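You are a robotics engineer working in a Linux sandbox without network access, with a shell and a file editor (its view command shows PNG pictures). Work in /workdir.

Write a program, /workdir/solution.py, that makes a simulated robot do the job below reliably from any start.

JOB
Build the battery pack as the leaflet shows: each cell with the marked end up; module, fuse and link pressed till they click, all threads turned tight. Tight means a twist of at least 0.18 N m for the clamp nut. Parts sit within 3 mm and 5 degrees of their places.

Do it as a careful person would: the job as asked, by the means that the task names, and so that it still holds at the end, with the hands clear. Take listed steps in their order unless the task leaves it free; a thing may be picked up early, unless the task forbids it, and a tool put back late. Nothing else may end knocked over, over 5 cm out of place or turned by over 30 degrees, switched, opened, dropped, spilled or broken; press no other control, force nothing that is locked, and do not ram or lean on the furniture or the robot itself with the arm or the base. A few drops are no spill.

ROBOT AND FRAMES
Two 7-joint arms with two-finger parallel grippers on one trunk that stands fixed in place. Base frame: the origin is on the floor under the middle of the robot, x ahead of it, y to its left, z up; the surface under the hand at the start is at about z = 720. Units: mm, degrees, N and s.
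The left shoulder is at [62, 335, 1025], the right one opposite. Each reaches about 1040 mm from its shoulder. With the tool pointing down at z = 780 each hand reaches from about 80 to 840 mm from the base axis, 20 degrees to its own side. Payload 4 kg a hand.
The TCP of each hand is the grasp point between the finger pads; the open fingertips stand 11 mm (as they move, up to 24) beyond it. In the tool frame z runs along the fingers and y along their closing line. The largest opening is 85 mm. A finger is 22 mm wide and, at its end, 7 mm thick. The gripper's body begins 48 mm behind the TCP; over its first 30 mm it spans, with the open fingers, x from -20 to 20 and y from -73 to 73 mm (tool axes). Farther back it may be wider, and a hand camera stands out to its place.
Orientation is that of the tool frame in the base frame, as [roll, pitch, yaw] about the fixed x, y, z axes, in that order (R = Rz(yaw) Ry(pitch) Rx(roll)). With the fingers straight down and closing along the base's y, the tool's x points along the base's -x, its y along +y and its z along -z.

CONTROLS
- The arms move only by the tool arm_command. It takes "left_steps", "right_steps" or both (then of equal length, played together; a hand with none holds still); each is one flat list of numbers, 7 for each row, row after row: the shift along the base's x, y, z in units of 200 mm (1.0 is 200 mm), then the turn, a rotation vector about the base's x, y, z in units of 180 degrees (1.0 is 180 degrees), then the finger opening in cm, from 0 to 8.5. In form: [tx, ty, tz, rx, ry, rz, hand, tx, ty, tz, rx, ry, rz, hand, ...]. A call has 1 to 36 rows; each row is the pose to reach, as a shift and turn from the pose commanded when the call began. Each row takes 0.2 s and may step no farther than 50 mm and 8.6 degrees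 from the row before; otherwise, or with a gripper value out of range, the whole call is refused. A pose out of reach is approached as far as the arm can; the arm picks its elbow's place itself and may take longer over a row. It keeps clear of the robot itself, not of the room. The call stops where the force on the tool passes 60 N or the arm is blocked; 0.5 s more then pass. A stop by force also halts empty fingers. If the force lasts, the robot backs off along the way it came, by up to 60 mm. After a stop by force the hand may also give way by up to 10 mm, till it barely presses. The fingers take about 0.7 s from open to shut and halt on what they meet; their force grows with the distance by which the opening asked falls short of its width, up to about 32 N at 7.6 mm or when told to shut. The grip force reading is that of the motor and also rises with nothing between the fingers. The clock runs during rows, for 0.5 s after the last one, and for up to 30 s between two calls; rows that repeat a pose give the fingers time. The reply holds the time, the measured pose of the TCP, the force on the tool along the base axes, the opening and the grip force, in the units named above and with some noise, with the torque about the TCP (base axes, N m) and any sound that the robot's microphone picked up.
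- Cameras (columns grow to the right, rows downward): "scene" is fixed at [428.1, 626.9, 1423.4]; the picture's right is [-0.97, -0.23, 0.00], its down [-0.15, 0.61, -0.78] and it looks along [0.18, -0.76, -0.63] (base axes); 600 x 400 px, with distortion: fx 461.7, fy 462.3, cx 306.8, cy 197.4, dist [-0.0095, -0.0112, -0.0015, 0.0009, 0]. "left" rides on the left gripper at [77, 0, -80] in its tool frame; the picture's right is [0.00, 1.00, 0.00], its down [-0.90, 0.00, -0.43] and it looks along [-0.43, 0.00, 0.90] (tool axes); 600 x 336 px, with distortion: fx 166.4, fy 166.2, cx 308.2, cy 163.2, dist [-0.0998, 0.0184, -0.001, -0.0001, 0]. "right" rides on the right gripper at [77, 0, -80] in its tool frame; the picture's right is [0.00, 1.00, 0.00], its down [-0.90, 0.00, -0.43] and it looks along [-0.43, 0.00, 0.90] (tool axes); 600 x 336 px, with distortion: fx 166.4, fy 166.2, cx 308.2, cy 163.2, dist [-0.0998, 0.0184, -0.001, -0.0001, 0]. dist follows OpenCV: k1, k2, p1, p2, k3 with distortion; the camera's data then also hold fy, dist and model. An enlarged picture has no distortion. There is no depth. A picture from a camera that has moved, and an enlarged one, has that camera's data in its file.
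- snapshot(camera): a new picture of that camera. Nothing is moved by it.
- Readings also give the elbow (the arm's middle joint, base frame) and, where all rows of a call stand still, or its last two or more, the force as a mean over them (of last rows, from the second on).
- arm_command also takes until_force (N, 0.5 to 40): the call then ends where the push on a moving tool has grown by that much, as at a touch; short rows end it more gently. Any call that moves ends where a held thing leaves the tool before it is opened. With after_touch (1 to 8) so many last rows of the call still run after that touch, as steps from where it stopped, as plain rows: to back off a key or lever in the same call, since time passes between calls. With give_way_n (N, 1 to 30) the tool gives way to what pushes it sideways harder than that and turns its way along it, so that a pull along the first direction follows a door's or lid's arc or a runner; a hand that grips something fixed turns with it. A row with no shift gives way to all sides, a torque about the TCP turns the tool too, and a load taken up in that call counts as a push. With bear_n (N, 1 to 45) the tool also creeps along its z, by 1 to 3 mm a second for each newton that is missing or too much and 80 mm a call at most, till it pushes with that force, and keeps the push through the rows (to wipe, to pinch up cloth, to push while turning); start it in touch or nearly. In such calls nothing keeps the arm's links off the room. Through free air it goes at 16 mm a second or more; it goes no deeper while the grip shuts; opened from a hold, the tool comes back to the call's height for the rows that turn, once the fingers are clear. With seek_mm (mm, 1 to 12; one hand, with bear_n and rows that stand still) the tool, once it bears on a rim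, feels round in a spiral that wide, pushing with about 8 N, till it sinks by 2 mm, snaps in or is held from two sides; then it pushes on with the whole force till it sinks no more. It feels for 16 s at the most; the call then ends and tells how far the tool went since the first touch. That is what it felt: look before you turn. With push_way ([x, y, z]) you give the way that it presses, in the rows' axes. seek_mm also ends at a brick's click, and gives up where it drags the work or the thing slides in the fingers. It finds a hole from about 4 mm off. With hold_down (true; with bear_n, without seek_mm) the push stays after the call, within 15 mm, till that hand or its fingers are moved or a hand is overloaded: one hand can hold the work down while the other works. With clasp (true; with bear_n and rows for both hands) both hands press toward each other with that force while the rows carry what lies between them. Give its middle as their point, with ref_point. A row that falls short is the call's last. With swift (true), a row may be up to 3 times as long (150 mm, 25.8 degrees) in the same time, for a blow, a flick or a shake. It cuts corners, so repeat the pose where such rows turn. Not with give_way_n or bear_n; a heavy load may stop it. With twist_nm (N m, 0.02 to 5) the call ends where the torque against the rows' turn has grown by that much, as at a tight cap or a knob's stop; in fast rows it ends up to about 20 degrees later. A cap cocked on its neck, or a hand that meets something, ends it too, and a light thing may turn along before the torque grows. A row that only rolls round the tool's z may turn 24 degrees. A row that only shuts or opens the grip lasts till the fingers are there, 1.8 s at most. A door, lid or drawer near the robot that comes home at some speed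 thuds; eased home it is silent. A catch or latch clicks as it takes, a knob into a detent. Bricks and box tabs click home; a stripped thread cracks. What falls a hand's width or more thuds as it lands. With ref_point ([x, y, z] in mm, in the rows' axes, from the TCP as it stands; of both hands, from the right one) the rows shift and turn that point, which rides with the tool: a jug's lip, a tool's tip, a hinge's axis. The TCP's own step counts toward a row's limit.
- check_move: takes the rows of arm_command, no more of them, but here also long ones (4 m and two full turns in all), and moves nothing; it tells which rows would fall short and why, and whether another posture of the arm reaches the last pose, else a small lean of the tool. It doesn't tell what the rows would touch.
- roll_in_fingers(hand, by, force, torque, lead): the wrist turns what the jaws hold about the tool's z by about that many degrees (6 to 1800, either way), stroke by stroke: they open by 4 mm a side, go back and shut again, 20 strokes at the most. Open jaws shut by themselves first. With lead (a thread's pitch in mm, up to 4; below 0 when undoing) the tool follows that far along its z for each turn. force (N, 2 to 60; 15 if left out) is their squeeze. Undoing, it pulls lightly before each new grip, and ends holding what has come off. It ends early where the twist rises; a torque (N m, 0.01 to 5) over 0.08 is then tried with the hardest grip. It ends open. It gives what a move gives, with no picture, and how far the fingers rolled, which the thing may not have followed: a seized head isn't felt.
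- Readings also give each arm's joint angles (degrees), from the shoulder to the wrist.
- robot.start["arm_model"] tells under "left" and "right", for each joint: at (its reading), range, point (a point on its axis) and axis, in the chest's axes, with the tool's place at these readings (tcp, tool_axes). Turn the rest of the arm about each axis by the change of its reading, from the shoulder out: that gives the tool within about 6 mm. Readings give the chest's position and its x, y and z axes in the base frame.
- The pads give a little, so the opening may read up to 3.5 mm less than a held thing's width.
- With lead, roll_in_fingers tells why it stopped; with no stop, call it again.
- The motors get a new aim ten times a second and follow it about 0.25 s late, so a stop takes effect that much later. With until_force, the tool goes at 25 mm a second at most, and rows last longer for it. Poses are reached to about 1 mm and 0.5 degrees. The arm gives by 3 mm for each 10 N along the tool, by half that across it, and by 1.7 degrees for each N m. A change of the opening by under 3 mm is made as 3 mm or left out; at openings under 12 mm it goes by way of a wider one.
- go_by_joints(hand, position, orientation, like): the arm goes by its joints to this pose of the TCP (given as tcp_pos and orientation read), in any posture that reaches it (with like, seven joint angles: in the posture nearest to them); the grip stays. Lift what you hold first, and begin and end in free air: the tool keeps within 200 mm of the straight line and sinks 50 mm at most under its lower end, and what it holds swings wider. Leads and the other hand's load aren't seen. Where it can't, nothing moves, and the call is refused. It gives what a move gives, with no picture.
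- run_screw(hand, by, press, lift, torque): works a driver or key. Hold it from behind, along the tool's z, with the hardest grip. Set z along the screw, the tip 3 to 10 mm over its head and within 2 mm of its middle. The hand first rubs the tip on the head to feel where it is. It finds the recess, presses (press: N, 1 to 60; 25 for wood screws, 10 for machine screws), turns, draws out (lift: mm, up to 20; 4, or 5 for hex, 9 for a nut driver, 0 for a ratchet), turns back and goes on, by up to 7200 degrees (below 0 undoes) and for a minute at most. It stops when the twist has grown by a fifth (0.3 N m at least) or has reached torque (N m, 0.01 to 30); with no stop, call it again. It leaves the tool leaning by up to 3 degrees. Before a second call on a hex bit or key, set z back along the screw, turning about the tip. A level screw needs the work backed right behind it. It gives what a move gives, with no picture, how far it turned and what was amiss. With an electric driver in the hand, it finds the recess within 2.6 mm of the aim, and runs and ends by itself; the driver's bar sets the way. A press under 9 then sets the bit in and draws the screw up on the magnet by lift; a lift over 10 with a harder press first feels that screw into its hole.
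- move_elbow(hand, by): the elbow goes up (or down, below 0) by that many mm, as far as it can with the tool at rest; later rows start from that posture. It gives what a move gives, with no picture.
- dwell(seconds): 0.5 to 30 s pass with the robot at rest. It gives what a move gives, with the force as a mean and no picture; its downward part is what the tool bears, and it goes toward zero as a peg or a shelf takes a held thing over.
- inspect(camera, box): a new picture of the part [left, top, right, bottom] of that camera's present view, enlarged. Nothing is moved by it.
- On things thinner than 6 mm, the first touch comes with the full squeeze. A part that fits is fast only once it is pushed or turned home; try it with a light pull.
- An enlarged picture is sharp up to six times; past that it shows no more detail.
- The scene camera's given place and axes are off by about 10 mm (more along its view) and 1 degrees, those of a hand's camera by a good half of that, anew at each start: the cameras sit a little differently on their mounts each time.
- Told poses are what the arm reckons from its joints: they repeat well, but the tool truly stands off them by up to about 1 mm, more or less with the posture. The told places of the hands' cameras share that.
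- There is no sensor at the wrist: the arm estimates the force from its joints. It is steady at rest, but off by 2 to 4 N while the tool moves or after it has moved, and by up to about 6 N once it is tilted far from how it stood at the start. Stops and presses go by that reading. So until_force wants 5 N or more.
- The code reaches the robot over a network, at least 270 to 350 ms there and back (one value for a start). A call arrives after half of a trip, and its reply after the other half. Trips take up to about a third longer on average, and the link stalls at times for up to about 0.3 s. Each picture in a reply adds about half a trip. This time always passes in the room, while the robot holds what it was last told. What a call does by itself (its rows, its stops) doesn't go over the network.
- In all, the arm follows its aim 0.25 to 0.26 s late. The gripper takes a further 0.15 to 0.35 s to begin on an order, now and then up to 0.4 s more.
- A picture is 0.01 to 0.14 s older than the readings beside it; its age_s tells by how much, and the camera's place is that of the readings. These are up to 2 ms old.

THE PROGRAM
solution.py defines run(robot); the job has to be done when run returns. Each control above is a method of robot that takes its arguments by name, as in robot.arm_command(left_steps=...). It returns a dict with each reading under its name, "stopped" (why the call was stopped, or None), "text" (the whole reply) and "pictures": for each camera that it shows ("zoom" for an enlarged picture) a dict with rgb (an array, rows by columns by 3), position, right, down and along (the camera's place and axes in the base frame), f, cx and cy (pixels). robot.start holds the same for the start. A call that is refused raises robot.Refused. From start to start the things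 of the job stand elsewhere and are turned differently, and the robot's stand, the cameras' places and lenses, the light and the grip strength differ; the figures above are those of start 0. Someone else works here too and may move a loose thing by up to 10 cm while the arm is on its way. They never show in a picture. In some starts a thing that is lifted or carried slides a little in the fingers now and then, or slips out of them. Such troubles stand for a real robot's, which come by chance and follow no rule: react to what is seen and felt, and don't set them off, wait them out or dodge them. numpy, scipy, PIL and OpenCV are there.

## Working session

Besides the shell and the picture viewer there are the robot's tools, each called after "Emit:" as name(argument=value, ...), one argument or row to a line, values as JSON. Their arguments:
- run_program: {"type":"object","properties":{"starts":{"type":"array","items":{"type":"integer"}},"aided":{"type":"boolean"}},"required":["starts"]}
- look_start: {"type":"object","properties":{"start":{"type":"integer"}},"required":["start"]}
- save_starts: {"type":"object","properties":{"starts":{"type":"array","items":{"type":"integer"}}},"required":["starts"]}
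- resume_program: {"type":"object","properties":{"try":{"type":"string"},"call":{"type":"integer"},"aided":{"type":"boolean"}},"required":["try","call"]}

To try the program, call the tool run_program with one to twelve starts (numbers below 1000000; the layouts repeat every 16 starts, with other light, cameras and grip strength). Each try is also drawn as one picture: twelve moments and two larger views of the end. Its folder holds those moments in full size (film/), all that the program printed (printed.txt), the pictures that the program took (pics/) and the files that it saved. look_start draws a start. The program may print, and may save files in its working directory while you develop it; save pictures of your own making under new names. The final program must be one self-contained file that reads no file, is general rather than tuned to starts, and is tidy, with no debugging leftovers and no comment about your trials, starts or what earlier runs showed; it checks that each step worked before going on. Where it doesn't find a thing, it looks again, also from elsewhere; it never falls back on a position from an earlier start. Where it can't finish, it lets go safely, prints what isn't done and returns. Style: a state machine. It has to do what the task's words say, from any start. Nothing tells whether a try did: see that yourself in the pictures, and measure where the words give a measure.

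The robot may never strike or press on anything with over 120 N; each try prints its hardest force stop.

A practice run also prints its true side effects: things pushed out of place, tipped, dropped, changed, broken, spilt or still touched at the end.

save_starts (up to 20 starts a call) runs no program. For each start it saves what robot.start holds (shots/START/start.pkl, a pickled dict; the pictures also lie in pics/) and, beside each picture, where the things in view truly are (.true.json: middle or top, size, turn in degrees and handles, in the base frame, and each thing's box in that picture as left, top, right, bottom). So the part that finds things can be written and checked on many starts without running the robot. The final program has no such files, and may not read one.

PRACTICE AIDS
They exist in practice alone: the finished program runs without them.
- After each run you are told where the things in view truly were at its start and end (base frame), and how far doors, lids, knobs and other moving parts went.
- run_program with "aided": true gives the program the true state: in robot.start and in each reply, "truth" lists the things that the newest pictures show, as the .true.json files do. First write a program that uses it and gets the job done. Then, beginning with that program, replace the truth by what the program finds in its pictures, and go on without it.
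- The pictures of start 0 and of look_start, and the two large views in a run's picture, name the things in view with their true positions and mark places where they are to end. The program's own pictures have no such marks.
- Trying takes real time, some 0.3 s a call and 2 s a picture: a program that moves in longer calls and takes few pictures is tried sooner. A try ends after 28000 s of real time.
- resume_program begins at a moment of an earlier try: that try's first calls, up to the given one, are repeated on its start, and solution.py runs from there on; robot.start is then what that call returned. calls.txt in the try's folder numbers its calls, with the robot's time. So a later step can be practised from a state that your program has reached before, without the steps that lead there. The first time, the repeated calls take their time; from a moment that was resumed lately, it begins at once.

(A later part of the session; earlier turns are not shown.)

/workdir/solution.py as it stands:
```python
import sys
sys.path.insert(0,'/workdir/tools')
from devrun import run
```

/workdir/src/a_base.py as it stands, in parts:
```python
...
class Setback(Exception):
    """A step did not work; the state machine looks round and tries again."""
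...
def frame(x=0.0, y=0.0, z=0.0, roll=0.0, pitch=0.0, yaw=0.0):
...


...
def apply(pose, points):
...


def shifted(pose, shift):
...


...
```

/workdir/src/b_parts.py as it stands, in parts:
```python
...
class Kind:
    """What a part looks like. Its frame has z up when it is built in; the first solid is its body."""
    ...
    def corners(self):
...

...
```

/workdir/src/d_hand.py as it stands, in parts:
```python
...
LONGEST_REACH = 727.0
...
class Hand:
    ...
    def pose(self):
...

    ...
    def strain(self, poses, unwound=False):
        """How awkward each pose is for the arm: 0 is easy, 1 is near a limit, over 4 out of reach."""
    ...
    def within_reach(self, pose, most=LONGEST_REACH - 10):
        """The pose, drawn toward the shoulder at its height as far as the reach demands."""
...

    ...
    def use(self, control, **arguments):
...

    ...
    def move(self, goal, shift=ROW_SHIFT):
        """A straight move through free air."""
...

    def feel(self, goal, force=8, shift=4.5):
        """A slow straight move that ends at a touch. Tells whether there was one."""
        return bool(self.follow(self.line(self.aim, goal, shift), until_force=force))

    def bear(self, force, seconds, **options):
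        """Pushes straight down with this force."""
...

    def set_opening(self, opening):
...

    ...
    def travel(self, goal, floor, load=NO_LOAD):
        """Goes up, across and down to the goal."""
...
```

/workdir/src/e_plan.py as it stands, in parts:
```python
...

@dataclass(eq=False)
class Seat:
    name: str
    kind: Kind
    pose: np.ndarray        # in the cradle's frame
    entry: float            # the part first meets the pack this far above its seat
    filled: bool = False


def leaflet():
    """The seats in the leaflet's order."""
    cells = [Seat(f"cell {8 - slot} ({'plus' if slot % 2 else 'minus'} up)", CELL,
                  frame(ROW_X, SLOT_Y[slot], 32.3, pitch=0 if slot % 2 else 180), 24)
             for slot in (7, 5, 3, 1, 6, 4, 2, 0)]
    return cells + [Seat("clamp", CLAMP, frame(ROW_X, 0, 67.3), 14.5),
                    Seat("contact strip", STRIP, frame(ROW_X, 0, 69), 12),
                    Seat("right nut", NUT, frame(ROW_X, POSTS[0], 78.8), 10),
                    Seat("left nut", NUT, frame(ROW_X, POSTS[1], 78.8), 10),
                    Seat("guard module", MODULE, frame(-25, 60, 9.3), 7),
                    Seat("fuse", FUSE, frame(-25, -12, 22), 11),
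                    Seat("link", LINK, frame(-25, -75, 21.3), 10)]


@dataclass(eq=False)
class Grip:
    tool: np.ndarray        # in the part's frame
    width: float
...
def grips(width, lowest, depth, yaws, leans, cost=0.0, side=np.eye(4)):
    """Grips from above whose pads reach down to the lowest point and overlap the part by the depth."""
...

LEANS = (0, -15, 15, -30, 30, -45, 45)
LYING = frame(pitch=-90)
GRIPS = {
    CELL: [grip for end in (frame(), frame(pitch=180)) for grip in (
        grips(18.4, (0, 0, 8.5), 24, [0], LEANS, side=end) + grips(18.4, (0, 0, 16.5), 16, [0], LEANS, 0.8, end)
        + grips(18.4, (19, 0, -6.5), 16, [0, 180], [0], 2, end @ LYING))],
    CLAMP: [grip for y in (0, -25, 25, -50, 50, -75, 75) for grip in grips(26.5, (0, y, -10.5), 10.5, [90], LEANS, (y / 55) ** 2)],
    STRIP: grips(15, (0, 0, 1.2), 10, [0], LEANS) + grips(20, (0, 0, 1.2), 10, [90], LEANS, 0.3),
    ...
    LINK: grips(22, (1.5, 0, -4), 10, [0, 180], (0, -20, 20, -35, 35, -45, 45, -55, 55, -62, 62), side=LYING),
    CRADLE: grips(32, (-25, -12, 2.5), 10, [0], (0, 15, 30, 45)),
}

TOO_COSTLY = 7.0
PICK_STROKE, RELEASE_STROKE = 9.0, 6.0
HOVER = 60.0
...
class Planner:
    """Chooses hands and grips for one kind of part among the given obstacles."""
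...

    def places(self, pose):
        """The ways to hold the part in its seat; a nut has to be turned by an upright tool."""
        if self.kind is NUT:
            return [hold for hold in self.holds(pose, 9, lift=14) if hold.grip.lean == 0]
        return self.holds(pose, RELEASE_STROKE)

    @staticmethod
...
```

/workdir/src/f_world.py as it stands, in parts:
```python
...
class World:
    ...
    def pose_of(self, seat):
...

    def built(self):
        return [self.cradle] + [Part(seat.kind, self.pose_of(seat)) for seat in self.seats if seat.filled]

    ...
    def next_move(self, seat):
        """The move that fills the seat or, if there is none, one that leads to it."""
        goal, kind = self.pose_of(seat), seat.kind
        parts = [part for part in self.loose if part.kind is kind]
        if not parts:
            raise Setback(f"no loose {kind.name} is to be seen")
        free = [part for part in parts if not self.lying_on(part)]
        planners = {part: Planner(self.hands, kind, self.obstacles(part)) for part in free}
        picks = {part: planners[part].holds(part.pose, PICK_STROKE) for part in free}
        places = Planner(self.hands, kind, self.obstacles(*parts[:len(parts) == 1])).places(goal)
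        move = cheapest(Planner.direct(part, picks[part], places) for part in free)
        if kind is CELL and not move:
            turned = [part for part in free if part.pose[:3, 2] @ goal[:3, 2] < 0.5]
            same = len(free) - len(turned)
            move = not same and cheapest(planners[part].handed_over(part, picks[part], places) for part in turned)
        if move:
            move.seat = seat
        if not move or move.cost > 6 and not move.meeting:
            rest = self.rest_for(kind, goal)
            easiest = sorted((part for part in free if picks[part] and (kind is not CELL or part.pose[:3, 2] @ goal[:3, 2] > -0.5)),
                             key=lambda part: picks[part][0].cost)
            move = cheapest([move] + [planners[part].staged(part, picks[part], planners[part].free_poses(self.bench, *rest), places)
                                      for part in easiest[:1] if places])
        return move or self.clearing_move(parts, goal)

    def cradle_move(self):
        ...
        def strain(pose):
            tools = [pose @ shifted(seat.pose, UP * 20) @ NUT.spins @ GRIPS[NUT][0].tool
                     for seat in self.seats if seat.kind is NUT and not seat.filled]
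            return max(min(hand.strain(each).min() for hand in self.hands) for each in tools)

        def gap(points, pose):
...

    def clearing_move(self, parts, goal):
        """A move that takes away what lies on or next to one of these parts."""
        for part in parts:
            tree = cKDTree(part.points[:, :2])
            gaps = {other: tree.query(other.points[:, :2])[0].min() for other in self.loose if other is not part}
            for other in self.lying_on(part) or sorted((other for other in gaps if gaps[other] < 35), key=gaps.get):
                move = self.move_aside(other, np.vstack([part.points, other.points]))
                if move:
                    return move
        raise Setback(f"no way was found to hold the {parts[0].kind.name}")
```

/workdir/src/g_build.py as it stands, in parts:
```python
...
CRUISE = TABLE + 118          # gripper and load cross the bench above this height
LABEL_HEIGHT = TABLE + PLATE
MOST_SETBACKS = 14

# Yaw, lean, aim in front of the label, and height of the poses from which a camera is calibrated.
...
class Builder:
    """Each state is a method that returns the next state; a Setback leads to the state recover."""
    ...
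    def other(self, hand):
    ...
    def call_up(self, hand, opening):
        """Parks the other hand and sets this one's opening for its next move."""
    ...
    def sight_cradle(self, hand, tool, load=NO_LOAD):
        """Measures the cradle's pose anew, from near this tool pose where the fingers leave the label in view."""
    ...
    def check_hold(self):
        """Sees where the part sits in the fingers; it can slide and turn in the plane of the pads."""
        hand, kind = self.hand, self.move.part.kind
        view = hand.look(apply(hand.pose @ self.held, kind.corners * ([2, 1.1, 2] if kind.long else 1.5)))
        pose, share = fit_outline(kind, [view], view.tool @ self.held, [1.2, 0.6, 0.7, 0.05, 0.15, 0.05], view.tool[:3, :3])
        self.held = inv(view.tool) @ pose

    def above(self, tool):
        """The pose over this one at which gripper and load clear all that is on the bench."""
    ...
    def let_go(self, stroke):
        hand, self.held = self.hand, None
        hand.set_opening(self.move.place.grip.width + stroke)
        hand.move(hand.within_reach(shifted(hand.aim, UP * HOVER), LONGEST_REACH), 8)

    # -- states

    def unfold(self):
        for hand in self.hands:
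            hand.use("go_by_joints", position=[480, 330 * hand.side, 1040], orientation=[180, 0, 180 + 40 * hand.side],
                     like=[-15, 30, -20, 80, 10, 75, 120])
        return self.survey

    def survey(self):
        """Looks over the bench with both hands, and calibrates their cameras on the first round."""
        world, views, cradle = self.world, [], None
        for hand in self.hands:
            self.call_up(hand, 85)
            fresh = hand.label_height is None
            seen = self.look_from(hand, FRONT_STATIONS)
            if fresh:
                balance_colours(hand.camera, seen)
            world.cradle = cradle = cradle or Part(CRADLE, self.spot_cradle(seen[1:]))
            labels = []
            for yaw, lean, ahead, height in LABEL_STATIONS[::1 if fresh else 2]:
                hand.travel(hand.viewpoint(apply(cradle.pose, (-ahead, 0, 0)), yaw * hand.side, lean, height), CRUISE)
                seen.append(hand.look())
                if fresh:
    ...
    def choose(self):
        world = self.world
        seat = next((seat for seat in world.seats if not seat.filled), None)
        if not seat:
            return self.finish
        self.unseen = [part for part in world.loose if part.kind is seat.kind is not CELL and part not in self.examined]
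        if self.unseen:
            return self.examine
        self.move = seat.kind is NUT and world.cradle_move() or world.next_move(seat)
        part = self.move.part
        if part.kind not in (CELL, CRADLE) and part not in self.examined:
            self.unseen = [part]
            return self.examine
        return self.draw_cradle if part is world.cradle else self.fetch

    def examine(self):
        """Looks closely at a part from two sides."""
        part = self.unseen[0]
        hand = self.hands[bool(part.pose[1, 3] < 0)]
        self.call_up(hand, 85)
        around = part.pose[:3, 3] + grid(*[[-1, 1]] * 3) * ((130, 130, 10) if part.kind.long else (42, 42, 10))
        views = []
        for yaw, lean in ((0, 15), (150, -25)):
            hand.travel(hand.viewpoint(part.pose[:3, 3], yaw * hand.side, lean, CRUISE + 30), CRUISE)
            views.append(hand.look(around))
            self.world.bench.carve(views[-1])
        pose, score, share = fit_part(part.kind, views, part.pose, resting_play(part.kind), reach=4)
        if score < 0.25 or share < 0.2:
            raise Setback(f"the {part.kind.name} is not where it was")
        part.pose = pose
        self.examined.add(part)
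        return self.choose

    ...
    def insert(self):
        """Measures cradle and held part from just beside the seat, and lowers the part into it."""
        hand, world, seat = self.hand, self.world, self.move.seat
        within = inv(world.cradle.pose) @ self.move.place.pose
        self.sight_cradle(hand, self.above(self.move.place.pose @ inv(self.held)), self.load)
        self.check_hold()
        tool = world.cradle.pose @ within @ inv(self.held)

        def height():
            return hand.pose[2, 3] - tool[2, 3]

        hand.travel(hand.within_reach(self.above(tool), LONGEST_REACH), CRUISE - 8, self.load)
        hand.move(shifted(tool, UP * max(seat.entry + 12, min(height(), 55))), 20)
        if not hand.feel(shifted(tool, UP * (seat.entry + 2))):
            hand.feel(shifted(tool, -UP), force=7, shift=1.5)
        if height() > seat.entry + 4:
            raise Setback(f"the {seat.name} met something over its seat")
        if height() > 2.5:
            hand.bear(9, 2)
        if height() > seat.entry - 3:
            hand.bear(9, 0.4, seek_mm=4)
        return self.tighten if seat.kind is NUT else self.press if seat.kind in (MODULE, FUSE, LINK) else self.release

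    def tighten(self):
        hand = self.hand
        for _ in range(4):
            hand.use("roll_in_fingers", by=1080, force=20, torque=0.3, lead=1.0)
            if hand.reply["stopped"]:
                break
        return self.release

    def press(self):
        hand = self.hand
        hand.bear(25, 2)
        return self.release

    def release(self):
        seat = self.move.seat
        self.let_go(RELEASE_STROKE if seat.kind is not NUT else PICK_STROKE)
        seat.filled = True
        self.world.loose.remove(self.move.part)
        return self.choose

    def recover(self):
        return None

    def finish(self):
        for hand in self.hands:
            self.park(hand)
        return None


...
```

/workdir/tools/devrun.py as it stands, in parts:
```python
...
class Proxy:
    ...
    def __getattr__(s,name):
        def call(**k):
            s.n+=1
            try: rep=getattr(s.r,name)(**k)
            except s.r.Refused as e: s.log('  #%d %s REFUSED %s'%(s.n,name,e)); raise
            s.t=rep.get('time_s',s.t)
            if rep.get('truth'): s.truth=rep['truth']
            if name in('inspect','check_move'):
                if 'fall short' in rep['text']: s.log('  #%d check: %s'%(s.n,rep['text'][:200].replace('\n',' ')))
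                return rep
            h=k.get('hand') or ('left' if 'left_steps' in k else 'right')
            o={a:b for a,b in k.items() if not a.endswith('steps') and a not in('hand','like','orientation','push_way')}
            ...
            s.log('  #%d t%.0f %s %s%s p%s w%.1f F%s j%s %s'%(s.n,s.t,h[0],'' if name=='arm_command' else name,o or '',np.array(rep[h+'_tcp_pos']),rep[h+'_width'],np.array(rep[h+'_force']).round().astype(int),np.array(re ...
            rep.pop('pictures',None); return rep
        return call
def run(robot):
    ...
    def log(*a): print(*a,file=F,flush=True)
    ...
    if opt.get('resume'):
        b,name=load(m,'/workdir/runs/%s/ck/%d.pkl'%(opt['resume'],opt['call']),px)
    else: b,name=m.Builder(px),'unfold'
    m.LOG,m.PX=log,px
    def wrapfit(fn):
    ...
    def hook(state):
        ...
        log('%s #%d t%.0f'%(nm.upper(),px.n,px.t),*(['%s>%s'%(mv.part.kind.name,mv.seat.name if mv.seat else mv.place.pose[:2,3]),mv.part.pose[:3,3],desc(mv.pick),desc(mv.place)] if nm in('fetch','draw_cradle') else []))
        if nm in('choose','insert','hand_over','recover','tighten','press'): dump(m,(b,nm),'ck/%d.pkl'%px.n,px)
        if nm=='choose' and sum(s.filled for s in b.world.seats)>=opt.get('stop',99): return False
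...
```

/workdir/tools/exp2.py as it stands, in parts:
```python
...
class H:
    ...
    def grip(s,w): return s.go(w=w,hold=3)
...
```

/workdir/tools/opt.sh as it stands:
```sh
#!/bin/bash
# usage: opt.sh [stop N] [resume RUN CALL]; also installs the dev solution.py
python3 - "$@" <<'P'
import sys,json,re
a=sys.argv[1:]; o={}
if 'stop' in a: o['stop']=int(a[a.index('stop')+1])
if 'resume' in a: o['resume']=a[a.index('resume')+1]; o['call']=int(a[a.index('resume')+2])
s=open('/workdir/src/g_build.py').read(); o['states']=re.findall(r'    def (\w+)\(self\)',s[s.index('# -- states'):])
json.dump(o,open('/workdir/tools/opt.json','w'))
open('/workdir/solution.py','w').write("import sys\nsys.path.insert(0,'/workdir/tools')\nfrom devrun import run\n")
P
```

```bash
cd /workdir; python3 - <<'E'
p='src/e_plan.py'; s=open(p).read()
a=s.index('@dataclass(eq=False)\nclass Seat'); b=s.index('@dataclass(eq=False)\nclass Grip')
s=s[:a]+'''@dataclass(eq=False)
class Seat:
    name: str
    kind: Kind
    pose: np.ndarray        # in the cradle's frame
    entry: float            # the part first meets the pack this far above its seat
    side: int = 0           # of the hand that has to fill it, if it matters
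    filled: bool = False
    fast: bool = False      # whether its part has been pressed home or turned tight


def leaflet():
    """The seats in the leaflet's order; those of the nuts are where their threads begin."""
    cells = [Seat(f"cell {8 - slot} ({'plus' if slot % 2 else 'minus'} up)", CELL,
                  frame(ROW_X, SLOT_Y[slot], 32.3, pitch=0 if slot % 2 else 180), 24)
             for slot in (7, 5, 3, 1, 6, 4, 2, 0)]
    return cells + [Seat("clamp", CLAMP, frame(ROW_X, 0, 68.2), 13.3),
                    Seat("contact strip", STRIP, frame(ROW_X, 0, 71), 9.6),
                    Seat("right nut", NUT, frame(ROW_X, POSTS[0], 85.7), 3.2, side=-1),
                    Seat("left nut", NUT, frame(ROW_X, POSTS[1], 85.7), 3.2, side=1),
                    Seat("guard module", MODULE, frame(-25, 60, 9.3), 7),
                    Seat("fuse", FUSE, frame(-25, -12, 22), 11),
                    Seat("link", LINK, frame(-25, -75, 21.3), 10)]


'''+s[b:]
s=s.replace('''    CRADLE: grips(32, (-25, -12, 2.5), 10, [0], (0, 15, 30, 45)),
}
''','''    CRADLE: grips(32, (-25, -12, 2.5), 10, [0], (0, 15, 30, 45)),
    SPOT: grips(0, (0, 0, 0), 1, [0], (0, -15, 15, -30, 30)),
}
''')
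s=s.replace('''LEANS = (0,''','''SPOT = Kind("spot to press on", [], period=0)
LEANS = (0,''')
s=s.replace('''    def places(self, pose):
        """The ways to hold the part in its seat; a nut has to be turned by an upright tool."""
        if self.kind is NUT:
            return [hold for hold in self.holds(pose, 9, lift=14) if hold.grip.lean == 0]
        return self.holds(pose, RELEASE_STROKE)
''','''    def places(self, pose, side):
        """The ways to hold the part in its seat; a nut has to be turned by the upright tool of its side."""
        if self.kind is NUT:
            return [hold for hold in self.holds(pose, PICK_STROKE, lift=14) if hold.grip.lean == 0 and hold.hand.side == side]
        return self.holds(pose, RELEASE_STROKE)
''')
open(p,'w').write(s)
p='src/f_world.py'; s=open(p).read()
s=s.replace(".places(goal)",".places(goal, seat.side)")
s=s.replace('''            tools = [pose @ shifted(seat.pose, UP * 20) @ NUT.spins @ GRIPS[NUT][0].tool
                     for seat in self.seats if seat.kind is NUT and not seat.filled]
            return max(min(hand.strain(each).min() for hand in self.hands) for each in tools)
''','''            return max(hand.strain(pose @ shifted(self.nut_of(hand).pose, UP * 14) @ NUT.spins @ GRIPS[NUT][0].tool).min()
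                       for hand in self.hands)
''')
s=s.replace('''    def built(self):''','''    def nut_of(self, hand):
        return next(seat for seat in self.seats if seat.side == hand.side)

    def built(self):''')
s=s.replace('''    def clearing_move(self''','''    def fingertip_hold(self, hands, point):
        """How one of these hands can set its shut fingertips on this point of the pack."""
        obstacles = self.obstacles()
        spot = self.cradle.pose @ frame(*point)
        holds = Planner(hands, SPOT, obstacles[obstacles[:, 2] > spot[2, 3] + 2]).holds(spot, 0)
        if not holds:
            raise Setback("no way was found to press on the pack")
        return holds[0]

    def clearing_move(self''')
open(p,'w').write(s)

p='src/g_build.py'; s=open(p).read()
s=s.replace("[1.2, 0.6, 0.7, 0.05, 0.15, 0.05]","[0.5, 0.1, 0.5, 0.05, 0.15, 0.05]")
s=s.replace("if score < 0.25 or share < 0.2:","if score + share < 0.55:")
s=s.replace('''        seat = next((seat for seat in world.seats if not seat.filled), None)
        if not seat:
''','''        seat = next((seat for seat in world.seats if not seat.filled), None)
        nuts = [world.nut_of(hand) for hand in self.hands]
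        if all(nut.filled for nut in nuts) and not all(nut.fast for nut in nuts):
            return self.tighten
        if not seat:
''')
a=s.index('        hand.travel(hand.within_reach(self.above(tool), LONGEST_REACH), CRUISE - 8'); b=s.index('    def recover(self)')
s=s[:a]+'''        hand.travel(hand.within_reach(self.above(tool), LONGEST_REACH), CRUISE - 8, self.load)
        hand.move(shifted(tool, UP * max(seat.entry + 12, min(height(), 55))), 20)
        if not hand.feel(shifted(tool, UP * (seat.entry + 2.5))):
            hand.feel(shifted(tool, -UP * 2), force=9, shift=1.5)
        if height() > seat.entry + 4:
            raise Setback(f"the {seat.name} met something over its seat")
        if height() > 2:
            hand.bear(9, 2)
        if height() > max(seat.entry - 3, seat.entry / 2):
            hand.bear(9, 0.4, seek_mm=4)
        elif height() > 2.5:
            hand.feel(shifted(hand.aim, -UP * (height() + 1)), force=9, shift=1.5)
        return self.screw_on if seat.kind is NUT else self.press if seat.kind in (MODULE, FUSE, LINK) else self.release

    def screw_on(self):
        """Runs a nut down to just above the strip; run further, it would lever up the other end."""
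        self.roll(self.hand, self.move.seat, 4.2 * 360, torque=0.06)
        return self.release

    def tighten(self):
        """One hand holds the cradle down while the other turns its nut tight."""
        world = self.world
        hand = next(hand for hand in self.hands if not world.nut_of(hand).fast)
        holder, seat = self.other(hand), world.nut_of(hand)
        self.call_up(hand, GRIPS[NUT][0].width + PICK_STROKE)
        turning = Planner(self.hands, NUT, world.bench.wood).places(world.pose_of(seat), hand.side)
        if not turning:
            raise Setback(f"the {seat.name} is out of reach")
        within = inv(world.cradle.pose) @ turning[0].tool
        self.sight_cradle(hand, hand.within_reach(shifted(turning[0].tool, UP * 50)))
        tool = world.cradle.pose @ within
        hand.travel(hand.within_reach(shifted(tool, UP * 30), LONGEST_REACH), CRUISE - 8)
        self.set_fingertips(world.fingertip_hold([holder], (-22, 106 * holder.side, 0)))
        holder.bear(20, 1.5, hold_down=True)
        if hand.feel(tool) and hand.pose[2, 3] > tool[2, 3] + 2:
            raise Setback(f"the fingers met something beside the {seat.name}")
        rolled, seat.fast = self.roll(hand, seat, 5 * 360, torque=0.3)
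        hand.lift(30)
        holder.lift(HOVER)
        if not seat.fast:
            raise Setback(f"the {seat.name} does not get tight")
        if rolled > 150:
            world.nut_of(holder).fast = False
        return self.choose

    def press(self):
        hand, seat = self.hand, self.move.seat
        for force in (18, 28):
            hand.bear(force, 2)
            seat.fast = "click" in hand.reply["text"]
            if seat.fast:
                break
        return self.release

    def release(self):
        seat = self.move.seat
        self.let_go(RELEASE_STROKE if seat.kind is not NUT else PICK_STROKE)
        seat.filled = True
        self.world.loose.remove(self.move.part)
        return self.press_home if seat.kind in (MODULE, FUSE, LINK) and not seat.fast else self.choose

    def press_home(self):
        """Presses on the top of a part with shut fingers till it clicks."""
        seat = self.move.seat
        top = seat.kind.corners[seat.kind.corners[:, 2] > seat.kind.corners[:, 2].max() - 0.05]
        hold = self.world.fingertip_hold([self.hand], apply(seat.pose, top.mean(axis=0)))
        self.set_fingertips(hold, seat.entry)
        for force in (20, 32, 45):
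            hold.hand.bear(force, 3)
            seat.fast = "click" in hold.hand.reply["text"]
            if seat.fast:
                break
        hold.hand.lift(HOVER)
        return self.choose

'''+s[b:]
s=s.replace('''        hand.set_opening(self.move.place.grip.width + stroke)
        hand.move(hand.within_reach(shifted(hand.aim, UP * HOVER), LONGEST_REACH), 8)
''','''        hand.set_opening(self.move.place.grip.width + stroke)
        hand.lift(HOVER)

    def set_fingertips(self, hold, margin=0.0):
        """Sets a hand's shut fingertips on a spot, which may be higher than supposed by the margin."""
        hand = hold.hand
        hand.opening = 0
        hand.travel(shifted(hold.tool, UP * HOVER), CRUISE)
        hand.move(shifted(hold.tool, UP * (margin + 15)), 15)
        hand.feel(shifted(hold.tool, -UP * 4), shift=2.5)
        if not -4 < hand.pose[2, 3] - hold.tool[2, 3] < margin + 4:
            raise Setback("the fingertips did not come down where they should")

    def roll(self, hand, seat, degrees, torque):
        """Turns a nut down till the torque is reached. Returns how far the fingers rolled, and whether it was."""
        rolled = 0.0
        while degrees - rolled > 30:
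            hand.use("roll_in_fingers", by=degrees - rolled, force=20, torque=torque, lead=PITCH)
            stroke = abs(hand.reply["fingers rolled"])
            rolled += stroke
            seat.pose = shifted(seat.pose, -UP * PITCH * stroke / 360)
            if hand.reply["stopped"] or stroke < 5:
                return rolled, "torque asked for" in hand.reply["text"]
        return rolled, False
''')
s=s.replace("MOST_SETBACKS = 14","MOST_SETBACKS = 14\nPITCH = 1.0")
open(p,'w').write(s)
p='src/d_hand.py'; s=open(p).read()
s=s.replace('''    def feel(self''','''    def lift(self, height):
        self.move(self.within_reach(shifted(self.aim, UP * height), LONGEST_REACH), 8)

    def feel(self''')
open(p,'w').write(s)
p='tools/devrun.py'; s=open(p).read()
s=s.replace("    else: b,name=m.Builder(px),'unfold'\n","""        for old,new in zip(b.world.seats,m.leaflet()):
            if not(old.filled and old.kind is m.NUT): old.pose=new.pose
            old.entry,old.side=new.entry,new.side; old.__dict__.setdefault('fast',False)
        for k_,v_ in m.Builder(px).__dict__.items(): b.__dict__.setdefault(k_,v_)
    else: b,name=m.Builder(px),'unfold'
""")
s=s.replace("            rep.pop('pictures',None); return rep","""            if name=='roll_in_fingers' or 'bear_n' in k and k['bear_n']>10:
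                s.n+=1; T=s.r.snapshot(camera='scene').get('truth') or []
                s.log('    tq',rep[h+'_wrist_torque'],[(t['name'].split()[-1],t['centre'],t['tilt'] if t['name']!='pack cradle' else t['yaw']) for t in T if t['name']!='pack cell' and (t['centre'][2]>738)],[a for a in rep if not re.match('left|right|chest',a)] if name[0]=='r' and s.n%7==0 else '')
            rep.pop('pictures',None); return rep""")
s=s.replace("('choose','insert','hand_over','recover','tighten','press')","('choose','insert','hand_over','recover','tighten','press','press_home','screw_on')")
open(p,'w').write(s)
E
grep -n "roll_in" runs/018_start3/calls.txt | head -3; tools/opt.sh resume 018_start3 317
```

```text
348:348 755.7 s roll_in_fingers
349:349 828.5 s roll_in_fingers
350:350 888.2 s roll_in_fingers
```

Emit:
resume_program(
  try="018_start3",
  call=317,
  aided=true,
)

```text
start 3: the program crashed; ended at 620 s after 0 calls; force stops 0; side effects: none; picture: runs/019_start3/film.png
truly, at the start (base frame, mm): pack cradle middle [667.0, -118.0, 765.0], turned -94.0 degrees; pack cell middle [515.0, 192.0, 752.0], turned 98.0 degrees; pack cell middle [720.0, 234.0, 752.0], turned 165.0 degrees; pack cell middle [615.0, 173.0, 758.0], turned -90.0 degrees; pack cell middle [665.0, 173.0, 758.0], turned -90.0 degrees; pack cell middle [560.0, 204.0, 752.0], turned -67.0 degrees; pack cell middle [665.0, 127.0, 758.0], turned -90.0 degrees; pack cell middle [599.0, 39.0, 752.0], turned 169.0 degrees; pack cell middle [729.0, 66.0, 752.0], turned -22.0 degrees; cell clamp middle [585.0, -100.0, 726.0], turned -90.0 degrees; contact strip middle [514.0, -54.0, 738.0], turned 77.0 degrees; clamp nut middle [538.0, -366.0, 727.0], turned 120.0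 degrees; clamp nut middle [732.0, -376.0, 727.0], turned 13.0 degrees; guard module middle [517.0, -296.0, 729.0], turned -166.0 degrees; pack fuse middle [580.0, -298.0, 724.0], turned 38.0 degrees; arming link middle [716.0, -488.0, 726.0], turned 43.0 degrees
truly, at the end (base frame, mm): pack cradle middle [668.0, -117.0, 765.0], turned -93.0 degrees; pack cell middle [686.0, -154.0, 764.0], turned 109.0 degrees; pack cell middle [683.0, -202.0, 764.0], turned -4.0 degrees; pack cell middle [685.0, -178.0, 764.0], turned -153.0 degrees; pack cell middle [689.0, -106.0, 764.0], turned -110.0 degrees; pack cell middle [691.0, -82.0, 764.0], turned 19.0 degrees; pack cell middle [692.0, -58.0, 764.0], turned -48.0 degrees; pack cell middle [693.0, -34.0, 764.0], turned -179.0 degrees; pack cell middle [688.0, -130.0, 764.0], turned -55.0 degrees; cell clamp middle [689.0, -118.0, 793.0], turned -93.0 degrees; contact strip middle [689.0, -118.0, 806.0], turned -93.0 degrees; clamp nut middle [538.0, -366.0, 727.0], turned 120.0 degrees; clamp nut middle [732.0, -376.0, 727.0], turned 13.0 degrees; guard module middle [517.0, -296.0, 729.0], turned -166.0 degrees; pack fuse middle [580.0, -298.0, 724.0], turned 38.0 degrees; arming link middle [716.0, -488.0, 726.0], turned 43.0 degrees
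Traceback (most recent call last):
  File "/workdir/tools/devrun.py", line 54, in run
    for k_,v_ in m.Builder(px).__dict__.items(): b.__dict__.setdefault(k_,v_)
                 ~~~~~~~~~^^^^
  File "cur.py", line 1316, in __init__
    self.hands = [Hand(robot, "left"), Hand(robot, "right")]
                  ~~~~^^^^^^^^^^^^^^^
  File "cur.py", line 806, in __init__
    self.camera = Camera(robot.start["pictures"][name], self.pose)
                         ~~~~~~~~~~~~~~~~~~~~~~~^^^^^^
KeyError: 'left'
```

```bash
cd /workdir; ls; wc -l src/*; cat tools/devrun.py; cat tools/opt.sh
```

```text
pics
runs
shots
solution.py
src
start0
tools
v
  146 src/a_base.py
  178 src/b_parts.py
  102 src/c_view.py
  269 src/c_vision.py
   86 src/c_zbench.py
  176 src/d_hand.py
  211 src/e_plan.py
  126 src/f_world.py
  396 src/g_build.py
 1690 total
"""Dev harness: logs calls, views and fits; checkpoints the Builder at each state; resumes."""
import sys,os,pickle,types,time,re,json,traceback
sys.path.insert(0,'/workdir/tools')
from dev import source
import numpy as np
np.set_printoptions(precision=2,suppress=True,linewidth=200)
def module(text=None):
    m=types.ModuleType('cur'); sys.modules['cur']=m; text=text or source(); exec(compile(text,'cur.py','exec'),m.__dict__); return m
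def shared(m):
    d={('kind',k.name):k for k in m.GRIPS}
    d.update({('grip',k.name,i):g for k in m.GRIPS for i,g in enumerate(m.GRIPS[k])}); return d
def dump(m,obj,path,robot=None):
    ids={id(v):k for k,v in shared(m).items()}
    if robot is not None: ids[id(robot)]=('robot',)
    class P(pickle.Pickler):
        def persistent_id(s,o): return ids.get(id(o))
    with open(path,'wb') as f: P(f,4).dump(obj)
def load(m,path,robot=None):
    d=shared(m); d[('robot',)]=robot
    class U(pickle.Unpickler):
        def persistent_load(s,k): return d.get(tuple(k))
    return U(open(path,'rb')).load()
class Proxy:
    def __init__(s,r,log,n=0): s.r,s.log,s.n=r,log,n; s.start=r.start; s.Refused=r.Refused; s.truth=r.start.get('truth'); s.t=0
    def __getattr__(s,name):
        def call(**k):
            s.n+=1
            try: rep=getattr(s.r,name)(**k)
            except s.r.Refused as e: s.log('  #%d %s REFUSED %s'%(s.n,name,e)); raise
            s.t=rep.get('time_s',s.t)
            if rep.get('truth'): s.truth=rep['truth']
            if name in('inspect','check_move'):
                if 'fall short' in rep['text']: s.log('  #%d check: %s'%(s.n,rep['text'][:200].replace('\n',' ')))
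                return rep
            h=k.get('hand') or ('left' if 'left_steps' in k else 'right')
            o={a:b for a,b in k.items() if not a.endswith('steps') and a not in('hand','like','orientation','push_way')}
            extra=[l for l in rep['text'].split('\n') if not re.match(r'(time_s|left_|right_|chest)',l) and l.strip() and 'joints allow' not in l]
            s.log('  #%d t%.0f %s %s%s p%s w%.1f F%s j%s %s'%(s.n,s.t,h[0],'' if name=='arm_command' else name,o or '',np.array(rep[h+'_tcp_pos']),rep[h+'_width'],np.array(rep[h+'_force']).round().astype(int),np.array(rep[h+'_joint angles'])[[2,4,5,6]].round().astype(int),' | '.join(extra)[:400]))
            if name=='roll_in_fingers' or 'bear_n' in k and k['bear_n']>10:
                s.n+=1; T=s.r.snapshot(camera='scene').get('truth') or []
                s.log('    tq',rep[h+'_wrist_torque'],[(t['name'].split()[-1],t['centre'],t['tilt'] if t['name']!='pack cradle' else t['yaw']) for t in T if t['name']!='pack cell' and (t['centre'][2]>738)],[a for a in rep if not re.match('left|right|chest',a)] if name[0]=='r' and s.n%7==0 else '')
            rep.pop('pictures',None); return rep
        return call
def run(robot):
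    text=source(); open('cur.py','w').write(text); m=module(text); F=open('log.txt','w')
    def log(*a): print(*a,file=F,flush=True)
    opt=json.load(open('/workdir/tools/opt.json')); os.makedirs('ck',exist_ok=True); os.makedirs('fits',exist_ok=True)
    px=Proxy(robot,log,opt.get('call',0))
    if opt.get('resume'):
        b,name=load(m,'/workdir/runs/%s/ck/%d.pkl'%(opt['resume'],opt['call']),px)
        for old,new in zip(b.world.seats,m.leaflet()):
            if not(old.filled and old.kind is m.NUT): old.pose=new.pose
            old.entry,old.side=new.entry,new.side; old.__dict__.setdefault('fast',False)
        for k_,v_ in m.Builder(px).__dict__.items(): b.__dict__.setdefault(k_,v_)
    else: b,name=m.Builder(px),'unfold'
    m.LOG,m.PX=log,px
    def wrapfit(fn):
        f=getattr(m,fn)
        def g(kind,views,guess,play,*a,**k):
            r=f(kind,views,guess,play,*a,**k)
            if len(views)<=3 and not(fn=='fit_outline' and sys._getframe(1).f_code.co_name=='fit_part'):
                g.n+=1; tag='%d_%s%d'%(px.n,fn[4],g.n); who=sys._getframe(1).f_code.co_name
                ax=a[0] if a else np.eye(3); st=m.step_between(guess,r[0]); st=np.r_[st[:3]@ax,st[3:]@ax]
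                c=m.apply(r[0],(kind.corners.min(0)+kind.corners.max(0))/2); tr=[t for t in px.truth or [] if t['name'].endswith(kind.name.split()[-1])]
                t=min(tr,key=lambda t:np.linalg.norm(t['centre']-c)) if tr else None
                log('  fit',tag,who,kind.name,'step',st,np.array(r[1:]),'err %s tilt %.1f/%s'%(c-t['centre'],m.angle(r[0][:3,2],m.UP),t['tilt']) if t else '')
                for v in views: v.__dict__.pop('colours',None) if False else None
                dump(m,dict(kind=kind,views=[{k_:x for k_,x in v.__dict__.items() if k_!='colours'} for v in views],guess=guess,play=play,a=a,k=k,r=r,truth=t,who=who),'fits/%s.pkl'%tag)
            return r
        g.n=0; setattr(m,fn,g)
    wrapfit('fit_outline'); wrapfit('fit_part')
    sl=m.sight_label
    def sight(view,near):
        r=sl(view,near); log('  label',None if r is None else (len(r[1]),m.step_between(near,r[0])[[0,1,2,5]]))
        if r is None or len(r[1])<7: dump(m,dict(view={k_:x for k_,x in view.__dict__.items() if k_!='colours'},near=near),'fits/%d_label.pkl'%px.n)
        return r
    m.sight_label=sight
    def desc(h): return '%s%+d/%d:%.1f'%(h.hand.name[0],h.grip.lean,(m.swing_and_twist(h.tool)[1]+180)%360-180,h.cost)
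    def hook(state):
        nm=state.__name__; mv=b.move
        log('%s #%d t%.0f'%(nm.upper(),px.n,px.t),*(['%s>%s'%(mv.part.kind.name,mv.seat.name if mv.seat else mv.place.pose[:2,3]),mv.part.pose[:3,3],desc(mv.pick),desc(mv.place)] if nm in('fetch','draw_cradle') else []))
        if nm in('choose','insert','hand_over','recover','tighten','press','press_home','screw_on'): dump(m,(b,nm),'ck/%d.pkl'%px.n,px)
        if nm=='choose' and sum(s.filled for s in b.world.seats)>=opt.get('stop',99): return False
        return True
    def pr(*a): log('PRINT',*a); print(*a)
    m.print=pr
    states=[n for n in vars(m.Builder) if n in m.STATES] if hasattr(m,'STATES') else opt['states']
    for n in states:
        def mk(f):
            def w(self):
                if sys._getframe(1).f_code.co_name=='run' and not hook(f): return None
                return f(self)
            w.__name__=f.__name__; return w
        setattr(m.Builder,n,mk(getattr(m.Builder,n)))
    if name!='unfold': m.Builder.unfold=lambda self: getattr(self,name)
    try: b.run()
    except Exception: log(traceback.format_exc()); print(traceback.format_exc()[-600:])
    log('END t%.0f'%px.t,[s.name for s in b.world.seats if not s.filled])
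#!/bin/bash
# usage: opt.sh [stop N] [resume RUN CALL]; also installs the dev solution.py
python3 - "$@" <<'P'
import sys,json,re
a=sys.argv[1:]; o={}
if 'stop' in a: o['stop']=int(a[a.index('stop')+1])
if 'resume' in a: o['resume']=a[a.index('resume')+1]; o['call']=int(a[a.index('resume')+2])
s=open('/workdir/src/g_build.py').read(); o['states']=re.findall(r'    def (\w+)\(self\)',s[s.index('# -- states'):])
json.dump(o,open('/workdir/tools/opt.json','w'))
open('/workdir/solution.py','w').write("import sys\nsys.path.insert(0,'/workdir/tools')\nfrom devrun import run\n")
P
```

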